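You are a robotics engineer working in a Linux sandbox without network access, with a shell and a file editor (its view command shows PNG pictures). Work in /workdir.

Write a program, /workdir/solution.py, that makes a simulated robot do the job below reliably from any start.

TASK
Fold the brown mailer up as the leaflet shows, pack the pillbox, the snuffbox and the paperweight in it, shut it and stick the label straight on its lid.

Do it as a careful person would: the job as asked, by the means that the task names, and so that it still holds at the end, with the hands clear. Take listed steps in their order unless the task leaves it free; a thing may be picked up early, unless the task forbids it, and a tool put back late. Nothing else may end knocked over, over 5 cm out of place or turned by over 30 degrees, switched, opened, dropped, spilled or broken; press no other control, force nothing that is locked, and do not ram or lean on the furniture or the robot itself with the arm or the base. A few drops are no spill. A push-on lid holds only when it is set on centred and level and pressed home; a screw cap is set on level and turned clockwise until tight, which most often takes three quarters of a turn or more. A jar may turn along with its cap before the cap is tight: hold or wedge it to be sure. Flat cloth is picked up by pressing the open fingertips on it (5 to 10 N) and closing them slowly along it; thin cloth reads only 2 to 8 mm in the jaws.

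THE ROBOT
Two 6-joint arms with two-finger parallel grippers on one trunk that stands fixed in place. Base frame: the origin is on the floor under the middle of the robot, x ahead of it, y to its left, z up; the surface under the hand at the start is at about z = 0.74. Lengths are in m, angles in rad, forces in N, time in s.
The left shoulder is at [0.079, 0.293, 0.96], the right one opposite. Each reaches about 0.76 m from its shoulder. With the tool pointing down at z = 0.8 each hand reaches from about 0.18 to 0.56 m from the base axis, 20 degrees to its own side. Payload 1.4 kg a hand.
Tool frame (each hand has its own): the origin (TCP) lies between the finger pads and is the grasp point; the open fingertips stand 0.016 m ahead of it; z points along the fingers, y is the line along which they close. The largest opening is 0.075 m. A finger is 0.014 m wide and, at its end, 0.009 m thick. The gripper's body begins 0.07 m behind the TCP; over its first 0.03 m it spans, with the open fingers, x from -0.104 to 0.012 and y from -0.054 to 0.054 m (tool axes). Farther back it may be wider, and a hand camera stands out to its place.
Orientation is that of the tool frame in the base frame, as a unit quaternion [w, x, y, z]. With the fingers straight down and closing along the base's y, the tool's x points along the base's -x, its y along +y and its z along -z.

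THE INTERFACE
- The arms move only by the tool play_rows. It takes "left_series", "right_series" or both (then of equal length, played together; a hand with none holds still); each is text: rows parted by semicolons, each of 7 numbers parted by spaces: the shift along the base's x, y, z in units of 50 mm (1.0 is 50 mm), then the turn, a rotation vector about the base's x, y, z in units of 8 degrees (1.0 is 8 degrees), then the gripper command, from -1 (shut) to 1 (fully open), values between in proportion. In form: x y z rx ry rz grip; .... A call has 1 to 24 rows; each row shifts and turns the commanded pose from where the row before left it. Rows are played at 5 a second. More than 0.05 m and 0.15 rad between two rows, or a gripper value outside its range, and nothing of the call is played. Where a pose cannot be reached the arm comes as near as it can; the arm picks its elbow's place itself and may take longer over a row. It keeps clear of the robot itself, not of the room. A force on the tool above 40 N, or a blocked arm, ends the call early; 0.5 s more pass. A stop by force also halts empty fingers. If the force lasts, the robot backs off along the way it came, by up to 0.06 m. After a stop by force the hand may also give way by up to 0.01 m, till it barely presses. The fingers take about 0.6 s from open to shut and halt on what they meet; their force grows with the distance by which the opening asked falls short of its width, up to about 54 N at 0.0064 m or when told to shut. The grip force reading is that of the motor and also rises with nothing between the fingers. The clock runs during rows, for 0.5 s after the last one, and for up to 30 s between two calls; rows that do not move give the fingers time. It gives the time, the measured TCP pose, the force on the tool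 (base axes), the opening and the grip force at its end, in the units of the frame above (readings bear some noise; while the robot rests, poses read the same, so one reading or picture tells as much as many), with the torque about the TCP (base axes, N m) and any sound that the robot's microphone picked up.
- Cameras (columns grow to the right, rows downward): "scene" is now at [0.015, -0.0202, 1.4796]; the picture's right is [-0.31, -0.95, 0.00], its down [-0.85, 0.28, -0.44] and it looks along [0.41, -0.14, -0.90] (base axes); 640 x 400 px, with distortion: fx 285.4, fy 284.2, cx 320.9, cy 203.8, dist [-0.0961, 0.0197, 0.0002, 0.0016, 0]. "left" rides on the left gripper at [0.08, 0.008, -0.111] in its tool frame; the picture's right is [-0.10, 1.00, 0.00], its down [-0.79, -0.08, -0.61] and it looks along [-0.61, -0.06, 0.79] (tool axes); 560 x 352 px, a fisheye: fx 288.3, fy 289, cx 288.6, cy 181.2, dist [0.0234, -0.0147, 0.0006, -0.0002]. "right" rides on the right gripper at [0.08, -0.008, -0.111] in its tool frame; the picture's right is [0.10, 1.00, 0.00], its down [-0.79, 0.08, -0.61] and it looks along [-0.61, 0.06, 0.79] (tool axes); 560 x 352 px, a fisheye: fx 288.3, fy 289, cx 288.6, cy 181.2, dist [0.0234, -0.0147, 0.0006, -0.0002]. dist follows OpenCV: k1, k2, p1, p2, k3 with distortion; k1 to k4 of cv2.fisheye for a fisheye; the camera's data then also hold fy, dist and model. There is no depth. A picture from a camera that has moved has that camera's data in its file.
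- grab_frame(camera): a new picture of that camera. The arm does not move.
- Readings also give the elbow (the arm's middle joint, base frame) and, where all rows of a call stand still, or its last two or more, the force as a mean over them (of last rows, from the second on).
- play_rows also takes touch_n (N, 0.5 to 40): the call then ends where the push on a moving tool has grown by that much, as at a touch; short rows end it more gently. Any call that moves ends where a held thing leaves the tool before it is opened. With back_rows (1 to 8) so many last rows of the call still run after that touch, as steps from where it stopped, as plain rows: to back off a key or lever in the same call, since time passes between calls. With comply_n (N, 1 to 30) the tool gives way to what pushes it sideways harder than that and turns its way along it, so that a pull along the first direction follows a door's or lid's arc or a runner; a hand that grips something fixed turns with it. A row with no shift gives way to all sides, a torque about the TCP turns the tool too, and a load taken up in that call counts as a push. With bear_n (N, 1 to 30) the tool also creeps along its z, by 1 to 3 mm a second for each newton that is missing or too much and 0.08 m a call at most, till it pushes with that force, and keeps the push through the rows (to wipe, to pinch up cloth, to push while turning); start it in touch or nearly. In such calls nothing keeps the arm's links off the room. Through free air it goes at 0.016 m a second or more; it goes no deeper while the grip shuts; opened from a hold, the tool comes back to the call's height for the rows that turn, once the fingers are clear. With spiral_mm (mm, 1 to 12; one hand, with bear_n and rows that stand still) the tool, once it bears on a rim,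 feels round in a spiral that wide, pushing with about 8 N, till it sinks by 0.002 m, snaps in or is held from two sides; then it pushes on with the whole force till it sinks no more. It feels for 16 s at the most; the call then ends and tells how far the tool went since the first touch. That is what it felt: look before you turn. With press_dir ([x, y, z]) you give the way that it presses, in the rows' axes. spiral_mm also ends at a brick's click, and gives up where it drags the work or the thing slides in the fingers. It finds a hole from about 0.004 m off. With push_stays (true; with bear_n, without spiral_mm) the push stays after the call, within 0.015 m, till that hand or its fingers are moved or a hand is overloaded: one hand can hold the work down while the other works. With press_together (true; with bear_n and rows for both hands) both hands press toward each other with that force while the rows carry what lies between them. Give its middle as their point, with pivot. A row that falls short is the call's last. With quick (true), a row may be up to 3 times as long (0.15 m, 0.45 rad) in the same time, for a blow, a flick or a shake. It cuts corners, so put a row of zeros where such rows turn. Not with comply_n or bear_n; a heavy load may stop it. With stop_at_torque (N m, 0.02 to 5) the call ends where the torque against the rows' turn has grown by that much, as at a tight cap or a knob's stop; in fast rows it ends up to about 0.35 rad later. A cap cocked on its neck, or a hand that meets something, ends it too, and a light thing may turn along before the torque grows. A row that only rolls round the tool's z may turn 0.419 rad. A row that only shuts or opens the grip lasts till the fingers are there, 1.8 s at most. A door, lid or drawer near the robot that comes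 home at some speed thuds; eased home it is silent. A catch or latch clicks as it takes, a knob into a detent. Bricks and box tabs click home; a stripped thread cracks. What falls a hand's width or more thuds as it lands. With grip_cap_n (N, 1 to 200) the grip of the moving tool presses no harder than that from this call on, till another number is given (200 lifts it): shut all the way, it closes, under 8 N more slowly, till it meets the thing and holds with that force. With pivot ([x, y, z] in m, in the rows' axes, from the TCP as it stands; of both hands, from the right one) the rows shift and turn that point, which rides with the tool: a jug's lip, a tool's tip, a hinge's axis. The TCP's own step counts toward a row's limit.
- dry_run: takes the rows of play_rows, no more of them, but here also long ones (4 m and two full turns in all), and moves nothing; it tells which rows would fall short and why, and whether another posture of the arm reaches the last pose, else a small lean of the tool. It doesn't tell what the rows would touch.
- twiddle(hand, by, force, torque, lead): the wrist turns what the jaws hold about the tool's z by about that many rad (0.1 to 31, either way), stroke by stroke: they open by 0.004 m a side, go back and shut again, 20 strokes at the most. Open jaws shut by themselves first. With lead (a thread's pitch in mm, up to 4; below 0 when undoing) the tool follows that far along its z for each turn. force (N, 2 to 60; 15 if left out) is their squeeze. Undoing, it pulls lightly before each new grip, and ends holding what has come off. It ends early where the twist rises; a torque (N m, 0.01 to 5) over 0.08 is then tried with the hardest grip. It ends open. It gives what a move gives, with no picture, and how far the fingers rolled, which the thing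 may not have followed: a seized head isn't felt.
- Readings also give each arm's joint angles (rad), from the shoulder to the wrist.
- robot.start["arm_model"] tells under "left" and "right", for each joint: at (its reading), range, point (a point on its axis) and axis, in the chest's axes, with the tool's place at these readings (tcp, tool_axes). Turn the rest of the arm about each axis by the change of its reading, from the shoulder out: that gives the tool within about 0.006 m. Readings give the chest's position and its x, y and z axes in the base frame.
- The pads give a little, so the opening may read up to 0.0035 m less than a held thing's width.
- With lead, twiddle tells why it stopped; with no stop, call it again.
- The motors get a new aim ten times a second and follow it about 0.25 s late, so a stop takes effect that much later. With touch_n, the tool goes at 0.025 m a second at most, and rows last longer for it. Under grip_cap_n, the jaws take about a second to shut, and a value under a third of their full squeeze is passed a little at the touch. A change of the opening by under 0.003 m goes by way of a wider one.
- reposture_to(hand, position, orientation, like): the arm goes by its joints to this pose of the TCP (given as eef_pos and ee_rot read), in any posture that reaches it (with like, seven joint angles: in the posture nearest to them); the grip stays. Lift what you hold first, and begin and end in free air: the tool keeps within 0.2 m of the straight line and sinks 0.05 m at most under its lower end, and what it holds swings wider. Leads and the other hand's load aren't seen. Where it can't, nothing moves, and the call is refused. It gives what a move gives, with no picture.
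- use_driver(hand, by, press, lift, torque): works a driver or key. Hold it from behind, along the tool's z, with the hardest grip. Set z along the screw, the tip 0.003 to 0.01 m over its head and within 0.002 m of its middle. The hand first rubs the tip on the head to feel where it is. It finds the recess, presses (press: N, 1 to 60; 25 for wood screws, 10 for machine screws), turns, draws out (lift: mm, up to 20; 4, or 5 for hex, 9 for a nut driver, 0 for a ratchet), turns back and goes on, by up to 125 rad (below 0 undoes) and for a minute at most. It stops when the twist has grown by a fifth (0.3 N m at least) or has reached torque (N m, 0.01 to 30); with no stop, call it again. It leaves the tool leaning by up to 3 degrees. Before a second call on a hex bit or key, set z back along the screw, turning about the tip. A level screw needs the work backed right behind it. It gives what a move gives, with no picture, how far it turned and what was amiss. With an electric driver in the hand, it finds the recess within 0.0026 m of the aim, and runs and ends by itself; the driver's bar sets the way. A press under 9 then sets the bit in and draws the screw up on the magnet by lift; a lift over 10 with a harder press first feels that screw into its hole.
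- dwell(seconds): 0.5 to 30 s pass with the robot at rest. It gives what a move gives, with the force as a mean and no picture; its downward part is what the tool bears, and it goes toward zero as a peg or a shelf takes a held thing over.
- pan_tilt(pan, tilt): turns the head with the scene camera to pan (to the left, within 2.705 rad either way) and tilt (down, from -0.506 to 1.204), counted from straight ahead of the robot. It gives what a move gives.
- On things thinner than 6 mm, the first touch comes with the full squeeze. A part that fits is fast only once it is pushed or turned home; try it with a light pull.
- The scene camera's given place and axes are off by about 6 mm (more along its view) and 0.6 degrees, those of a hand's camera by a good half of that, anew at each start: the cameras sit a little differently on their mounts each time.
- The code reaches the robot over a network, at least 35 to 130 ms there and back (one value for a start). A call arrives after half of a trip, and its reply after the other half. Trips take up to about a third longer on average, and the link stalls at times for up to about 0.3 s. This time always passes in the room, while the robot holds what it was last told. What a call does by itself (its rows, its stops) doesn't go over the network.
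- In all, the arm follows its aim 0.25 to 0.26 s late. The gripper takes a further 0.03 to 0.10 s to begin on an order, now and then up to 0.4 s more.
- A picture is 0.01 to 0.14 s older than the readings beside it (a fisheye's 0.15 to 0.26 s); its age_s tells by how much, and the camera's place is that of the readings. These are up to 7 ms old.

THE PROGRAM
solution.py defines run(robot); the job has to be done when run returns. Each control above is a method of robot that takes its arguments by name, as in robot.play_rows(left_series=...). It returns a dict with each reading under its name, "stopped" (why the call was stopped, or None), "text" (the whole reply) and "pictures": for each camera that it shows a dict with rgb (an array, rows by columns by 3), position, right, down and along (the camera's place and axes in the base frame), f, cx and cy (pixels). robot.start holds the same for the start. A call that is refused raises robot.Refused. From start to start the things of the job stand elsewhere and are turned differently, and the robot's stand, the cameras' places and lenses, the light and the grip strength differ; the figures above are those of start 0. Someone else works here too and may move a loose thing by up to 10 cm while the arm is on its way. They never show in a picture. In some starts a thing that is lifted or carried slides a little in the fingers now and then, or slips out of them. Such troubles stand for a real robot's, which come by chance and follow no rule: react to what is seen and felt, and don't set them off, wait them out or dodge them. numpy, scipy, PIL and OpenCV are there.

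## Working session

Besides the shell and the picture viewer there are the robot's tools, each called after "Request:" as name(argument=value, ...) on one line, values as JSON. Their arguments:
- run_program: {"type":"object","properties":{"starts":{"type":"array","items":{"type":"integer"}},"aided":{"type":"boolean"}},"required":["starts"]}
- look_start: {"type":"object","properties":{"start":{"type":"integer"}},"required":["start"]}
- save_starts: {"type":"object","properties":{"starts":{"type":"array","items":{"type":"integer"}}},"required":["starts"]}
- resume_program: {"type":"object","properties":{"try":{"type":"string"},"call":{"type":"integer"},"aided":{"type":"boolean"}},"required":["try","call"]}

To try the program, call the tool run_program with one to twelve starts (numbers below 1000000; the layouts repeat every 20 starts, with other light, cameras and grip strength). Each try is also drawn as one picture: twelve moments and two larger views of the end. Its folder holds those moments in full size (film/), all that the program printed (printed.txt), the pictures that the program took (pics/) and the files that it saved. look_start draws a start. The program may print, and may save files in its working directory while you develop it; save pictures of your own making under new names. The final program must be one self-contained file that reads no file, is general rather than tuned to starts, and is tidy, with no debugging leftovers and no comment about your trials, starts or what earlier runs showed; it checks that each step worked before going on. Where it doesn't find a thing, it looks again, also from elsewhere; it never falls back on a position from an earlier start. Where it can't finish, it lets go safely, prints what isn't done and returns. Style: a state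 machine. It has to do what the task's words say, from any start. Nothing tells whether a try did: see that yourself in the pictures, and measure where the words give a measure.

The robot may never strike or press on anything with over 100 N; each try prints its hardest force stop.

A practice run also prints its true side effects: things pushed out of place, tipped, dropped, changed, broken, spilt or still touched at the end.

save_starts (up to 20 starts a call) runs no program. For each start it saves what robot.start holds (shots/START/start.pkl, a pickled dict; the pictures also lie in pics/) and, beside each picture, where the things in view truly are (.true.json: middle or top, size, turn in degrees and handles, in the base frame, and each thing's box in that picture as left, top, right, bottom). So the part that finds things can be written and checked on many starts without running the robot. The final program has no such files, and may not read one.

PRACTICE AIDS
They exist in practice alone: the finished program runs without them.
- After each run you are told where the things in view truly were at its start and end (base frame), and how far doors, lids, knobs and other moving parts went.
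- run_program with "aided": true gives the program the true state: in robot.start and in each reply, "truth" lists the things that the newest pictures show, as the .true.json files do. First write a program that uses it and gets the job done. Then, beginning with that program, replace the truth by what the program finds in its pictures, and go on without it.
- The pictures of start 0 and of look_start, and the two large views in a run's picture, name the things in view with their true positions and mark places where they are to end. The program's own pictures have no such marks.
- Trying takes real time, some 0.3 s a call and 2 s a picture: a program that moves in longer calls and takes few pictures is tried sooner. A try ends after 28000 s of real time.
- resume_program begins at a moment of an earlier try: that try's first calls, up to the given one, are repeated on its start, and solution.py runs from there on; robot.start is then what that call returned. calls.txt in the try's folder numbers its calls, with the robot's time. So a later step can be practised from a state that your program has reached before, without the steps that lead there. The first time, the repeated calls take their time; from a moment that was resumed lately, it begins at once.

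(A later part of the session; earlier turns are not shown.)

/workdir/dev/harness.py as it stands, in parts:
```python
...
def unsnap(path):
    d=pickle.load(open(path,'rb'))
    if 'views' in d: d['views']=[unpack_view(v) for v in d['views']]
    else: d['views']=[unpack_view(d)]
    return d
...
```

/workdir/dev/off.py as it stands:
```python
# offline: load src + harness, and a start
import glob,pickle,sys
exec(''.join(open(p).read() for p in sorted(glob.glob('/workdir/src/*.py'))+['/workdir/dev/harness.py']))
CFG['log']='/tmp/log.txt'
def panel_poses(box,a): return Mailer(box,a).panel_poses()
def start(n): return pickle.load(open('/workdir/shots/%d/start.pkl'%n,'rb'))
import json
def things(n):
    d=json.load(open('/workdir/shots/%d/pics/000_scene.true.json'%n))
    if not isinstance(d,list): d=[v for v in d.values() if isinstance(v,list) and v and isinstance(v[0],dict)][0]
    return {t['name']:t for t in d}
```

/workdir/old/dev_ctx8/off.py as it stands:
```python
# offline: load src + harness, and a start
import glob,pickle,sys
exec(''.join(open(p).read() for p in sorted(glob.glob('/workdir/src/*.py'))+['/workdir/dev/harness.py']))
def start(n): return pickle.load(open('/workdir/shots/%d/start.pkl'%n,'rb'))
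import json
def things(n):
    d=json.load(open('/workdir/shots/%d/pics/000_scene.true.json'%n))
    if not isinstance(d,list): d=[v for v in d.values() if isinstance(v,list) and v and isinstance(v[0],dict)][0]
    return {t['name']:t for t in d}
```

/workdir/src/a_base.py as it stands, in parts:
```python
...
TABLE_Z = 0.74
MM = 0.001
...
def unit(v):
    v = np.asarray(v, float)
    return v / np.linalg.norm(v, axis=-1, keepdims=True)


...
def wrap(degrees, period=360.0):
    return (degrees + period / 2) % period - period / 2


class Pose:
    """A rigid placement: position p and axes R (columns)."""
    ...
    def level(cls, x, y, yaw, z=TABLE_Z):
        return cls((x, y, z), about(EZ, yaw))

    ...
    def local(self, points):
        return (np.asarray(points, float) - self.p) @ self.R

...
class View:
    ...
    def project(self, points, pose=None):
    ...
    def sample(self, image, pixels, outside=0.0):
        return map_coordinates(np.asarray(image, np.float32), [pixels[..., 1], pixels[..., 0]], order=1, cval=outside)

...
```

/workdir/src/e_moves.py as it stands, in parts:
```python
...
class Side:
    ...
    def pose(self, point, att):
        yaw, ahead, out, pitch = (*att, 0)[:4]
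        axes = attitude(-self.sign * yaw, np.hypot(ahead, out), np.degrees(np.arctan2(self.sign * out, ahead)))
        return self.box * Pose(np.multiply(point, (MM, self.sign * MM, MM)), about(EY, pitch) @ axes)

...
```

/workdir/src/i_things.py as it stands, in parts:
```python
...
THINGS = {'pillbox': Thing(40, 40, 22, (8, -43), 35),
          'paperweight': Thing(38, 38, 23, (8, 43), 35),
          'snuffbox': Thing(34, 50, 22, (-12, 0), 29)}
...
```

```bash
cd /workdir && cat > src/i_find.py <<'EOF'


def level_grid(around, reach, cell, z):
    """Points of a level grid, rows along y and columns along x."""
    xs, ys = (np.arange(-r, r + cell / 2, cell) + middle for middle, r in zip(around, np.broadcast_to(reach, 2)))
    return np.stack([*np.meshgrid(xs, ys), np.full((len(ys), len(xs)), z)], -1)


def best_match(evidence, cell, inner, outer, yaws=(0,)):
    """Where a patch of evidence fills a rounded box of half sizes `inner` and ends before `outer`: score, row, column, yaw."""
    grid, best = level_grid((0, 0), np.hypot(*outer) // cell * cell + 3 * cell, cell, 0), (-np.inf,)
    padded = np.pad(np.float32(evidence), len(grid) // 2)
    for yaw in yaws:
        spots, power = np.abs(Pose.level(0, 0, yaw, 0).local(grid)[..., :2]), 2 if inner[0] == inner[1] else 8
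        core, near, rim = (((spots / size) ** power).sum(axis=2) < 1 for size in (inner, outer, np.add(outer, 3 * cell)))
        scores = cv2.matchTemplate(padded, np.float32(core / core.sum() - 1.5 * (rim & ~near) / (rim & ~near).sum()), cv2.TM_CCORR)
        _, score, _, (column, row) = cv2.minMaxLoc(scores)
        best = max(best, (score, row, column, yaw))
    return best


MARKS = {'pillbox': (22, (14, 14), (20, 20)), 'snuffbox': (22, (11, 18), (17, 25)), 'paperweight': (13, (14, 14), (27, 27))}


def find_thing(view, name, around, reach):
    """A thing's pose on the table by the colour of its top, and how fully that shows (0 to 1)."""
    height, inner, outer = (np.multiply(size, MM) for size in MARKS[name])
    cell = 0.002 if np.max(reach) > 0.15 else 0.001
    grid = level_grid(around, reach, cell, TABLE_Z + height)
    pixels = view.project(grid)
    red, yellow, light = (view.sample(image, pixels) for image in (view.red, view.yellow, view.light))
    marks = {'pillbox': (red > 0.23) & (yellow < 0.12), 'snuffbox': (red < -0.12) & (yellow > 0.1)}
    rims = cv2.dilate(np.uint8(marks['pillbox'] | marks['snuffbox']), np.ones((round(0.012 / cell),) * 2))
    gold = ((yellow > 0.17) | (light > 520) & (yellow > 0.09)) & (red > -0.04) & (rims == 0)
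    mark = marks.get(name, cv2.morphologyEx(np.uint8(gold), cv2.MORPH_CLOSE, np.ones((round(0.006 / cell) | 1,) * 2)) > 0)
    score, row, column, yaw = best_match(mark, cell, inner, outer, range(0, 180, 15) if name == 'snuffbox' else (0,))
    middle = grid[row, column]
    for _ in range(3 * (score > 0.2)):
        points = grid[mark & (np.linalg.norm(grid - middle, axis=2) < outer[1] + 0.002)]
        middle, (xx, xy, _, yy) = points.mean(axis=0), np.cov(points[:, :2].T).ravel()
        yaw = np.degrees(np.arctan2(2 * xy, xx - yy)) / 2 + 90
    return Pose.level(*middle[:2], yaw), score
EOF
cat > /tmp/m3.py <<'EOF'
exec(open('/workdir/dev/vis.py').read())
def ev(f,v,n,around,reach):
    t=d['truth'][n]; p,s=find_thing(v,n,around,reach); e=(p.p-t['centre'])[:2]*1000; r=unit((np.array(t['centre'])-v.pose.p)[:2])
    return [e@r,e[0]*r[1]-e[1]*r[0],wrap(p.yaw-t['yaw'],180) if n=='snuffbox' else 0,s]
R={n:[] for n in THINGS}
for f in sorted(glob.glob('/workdir/runs/08[468]_start*/snap*close.pkl')):
    d=unsnap(f); n=d['name']; R[n].append(ev(f,d['views'][0],n,np.add(d['truth'][n]['centre'][:2],0.01),0.12))
for n,a in R.items(): print('close',n,np.percentile(a,[0,10,50,90,100],axis=0).T.round(2).tolist())
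R={n:[] for n in THINGS}; t0=time.time()
for r in sorted(glob.glob('/workdir/runs/08[468]_start*')):
    f=sorted(glob.glob(r+'/snap*blank.pkl'))[-1]; d=unsnap(f)
    for n in THINGS:
        if n not in d['truth']: print('no truth',f,n); continue
        x=ev(f,d['views'][0],n,(0.47,0.25),(0.31,0.36)); R[n].append(x)
        if x[3]<0.8 or np.hypot(*x[:2])>5: print(f[-32:],n,np.round(x,2),d['truth'][n]['centre'])
for n,a in R.items(): print('scene',n,np.percentile(a,[0,10,50,90,100],axis=0).T.round(2).tolist())
print(time.time()-t0)
fs=sorted(glob.glob('/workdir/runs/088_start*/snap*feeder.pkl')); T=[]
for f in (fs[0],fs[7]):
    d=unsnap(f); T.append(d['views'][0].rgb)
T.append(d['views'][1].rgb[:352,80:])
for f in sorted(glob.glob('/workdir/runs/088_start*/snap*label.pkl'))[3:6]: T.append(unsnap(f)['views'][0].rgb)
d=unsnap(sorted(glob.glob('/workdir/runs/088_start*/snap*held.pkl'))[1]); T+=[v.rgb[:352,:560] for v in d['views']]
Image.fromarray(np.vstack([np.hstack(T[k:k+3]) for k in (0,3,6)])).save('/workdir/v/a.png')
EOF
python3 /tmp/m3.py
```

```text
close pillbox [[-6.07, -4.16, -1.26, 1.06, 3.04], [-2.6, -1.74, -0.24, 0.56, 1.28], [0.0, 0.0, 0.0, 0.0, 0.0], [0.98, 1.0, 1.0, 1.0, 1.0]]
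close paperweight [[-8.73, -7.24, -5.96, -2.85, -0.93], [-2.81, -1.99, -0.55, 0.7, 1.94], [0.0, 0.0, 0.0, 0.0, 0.0], [0.84, 0.94, 1.0, 1.0, 1.0]]
close snuffbox [[-4.29, -2.03, -0.73, 2.03, 7.03], [-8.77, -2.29, -0.6, 0.46, 1.45], [-3.78, -1.85, -0.54, 0.34, 1.82], [0.5, 1.0, 1.0, 1.0, 1.0]]
/086_start21/snap_0060_blank.pkl paperweight [-5.1 -0.8  0.   0.8] [0.547, 0.294, 0.751]
/088_start25/snap_0052_blank.pkl paperweight [-3.7 -0.9  0.   0.8] [0.482, 0.062, 0.751]
/088_start36/snap_0060_blank.pkl paperweight [-2.9 -1.2  0.   0.8] [0.364, 0.264, 0.751]
scene pillbox [[-0.44, -0.05, 0.41, 1.3, 1.44], [-1.03, -0.88, -0.14, 0.34, 0.63], [0.0, 0.0, 0.0, 0.0, 0.0], [0.99, 1.0, 1.0, 1.0, 1.0]]
scene paperweight [[-5.1, -4.81, -3.86, -2.93, -2.69], [-1.74, -1.0, -0.25, 0.42, 0.46], [0.0, 0.0, 0.0, 0.0, 0.0], [0.76, 0.8, 1.0, 1.0, 1.0]]
scene snuffbox [[0.4, 0.55, 1.16, 2.0, 2.31], [-1.35, -1.01, -0.25, 0.38, 0.55], [-2.96, -2.31, -0.61, 2.34, 3.52], [0.99, 1.0, 1.0, 1.0, 1.0]]
6.6295905113220215
```

View /workdir/v/a.png

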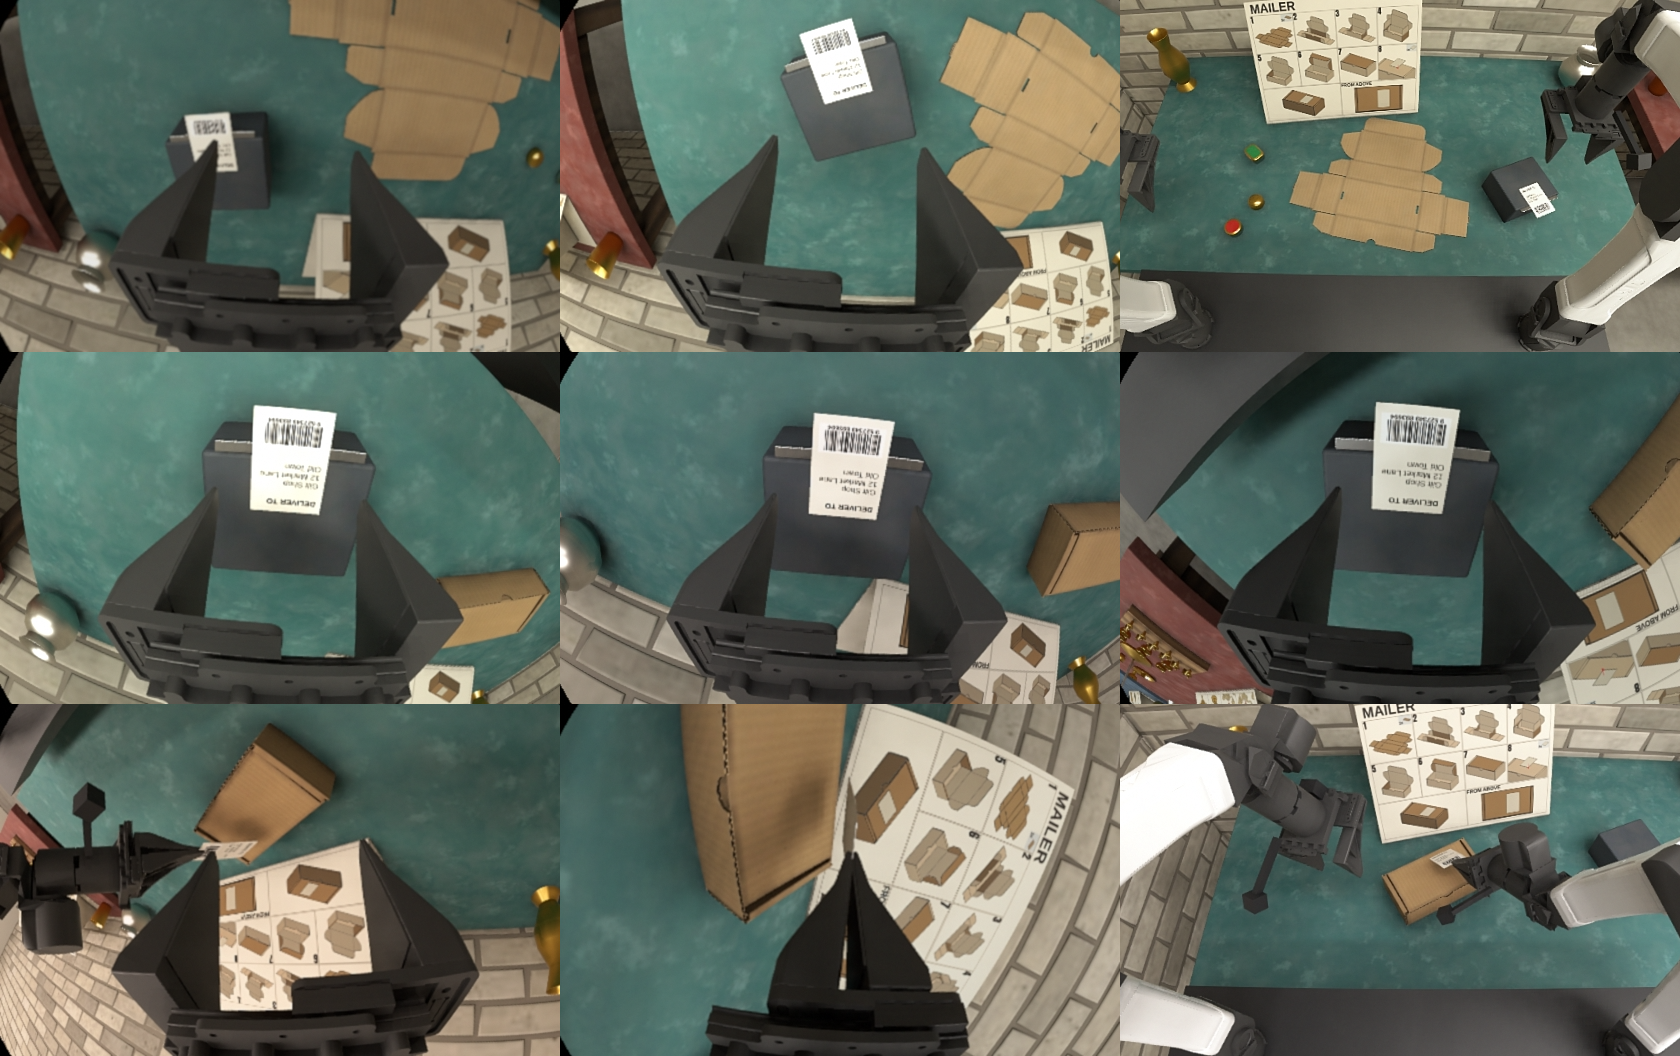

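```bash
cd /workdir; ls; wc -l src/*.py dev/*.py
```

```text
dev
old
pics
runs
shots
solution.py
src
start0
v
   341 src/a_base.py
   192 src/b_rig.py
    66 src/c0_model.py
    89 src/c_blank.py
   192 src/c_fit.py
    40 src/d_calib.py
   110 src/e_moves.py
   148 src/f_walls.py
   143 src/g_sides.py
   173 src/h_lid.py
    42 src/i_find.py
   100 src/i_things.py
    89 src/j_label.py
    39 src/j_zeyes.py
   301 src/k_job.py
     4 dev/build.py
    25 dev/camx.py
    68 dev/dry.py
    13 dev/e0.py
    31 dev/e1.py
    14 dev/e2.py
    14 dev/e3.py
    34 dev/ev.py
    58 dev/fake.py
    23 dev/fing.py
    11 dev/fing2.py
    43 dev/fing3.py
    79 dev/fit0.py
    30 dev/fit1.py
    45 dev/fit2.py
    55 dev/fit3.py
    25 dev/fit4.py
    41 dev/fit5.py
    41 dev/fit6.py
    19 dev/g1.py
    11 dev/g10.py
    10 dev/g11.py
    23 dev/g12.py
    20 dev/g13.py
    18 dev/g14.py
    15 dev/g15.py
     8 dev/g2.py
    13 dev/g3.py
    21 dev/g4.py
    15 dev/g5.py
    14 dev/g6.py
    16 dev/g7.py
    17 dev/g8.py
    10 dev/g9.py
    91 dev/geo.py
   158 dev/h_lid_088.py
   158 dev/harness.py
    31 dev/kin0.py
    11 dev/off.py
    37 dev/opt.py
    15 dev/reach.py
    53 dev/sites.py
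     6 dev/sub.py
    11 dev/t1.py
     7 dev/t2.py
    23 dev/top.py
    16 dev/truthgeo.py
    25 dev/vis.py
    14 dev/x1.py
  3605 total
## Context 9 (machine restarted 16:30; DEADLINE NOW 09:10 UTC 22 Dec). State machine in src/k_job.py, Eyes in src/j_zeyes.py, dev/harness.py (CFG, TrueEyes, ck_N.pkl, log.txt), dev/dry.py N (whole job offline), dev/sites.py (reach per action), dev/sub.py
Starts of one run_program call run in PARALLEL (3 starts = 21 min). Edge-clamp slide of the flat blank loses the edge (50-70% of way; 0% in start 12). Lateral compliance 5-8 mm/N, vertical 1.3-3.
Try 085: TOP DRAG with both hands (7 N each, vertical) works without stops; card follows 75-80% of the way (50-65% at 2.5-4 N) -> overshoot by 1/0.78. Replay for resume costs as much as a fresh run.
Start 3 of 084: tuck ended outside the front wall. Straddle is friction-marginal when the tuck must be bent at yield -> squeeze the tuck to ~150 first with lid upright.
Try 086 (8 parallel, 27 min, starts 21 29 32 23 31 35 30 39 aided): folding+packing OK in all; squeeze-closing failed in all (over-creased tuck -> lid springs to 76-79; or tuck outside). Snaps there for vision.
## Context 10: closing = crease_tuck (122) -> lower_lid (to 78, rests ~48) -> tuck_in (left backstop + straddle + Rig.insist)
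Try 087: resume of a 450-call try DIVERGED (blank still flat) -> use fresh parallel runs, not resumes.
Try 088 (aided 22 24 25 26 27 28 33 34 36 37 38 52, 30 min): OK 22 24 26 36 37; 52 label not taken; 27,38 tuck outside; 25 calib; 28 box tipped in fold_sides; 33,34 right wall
```

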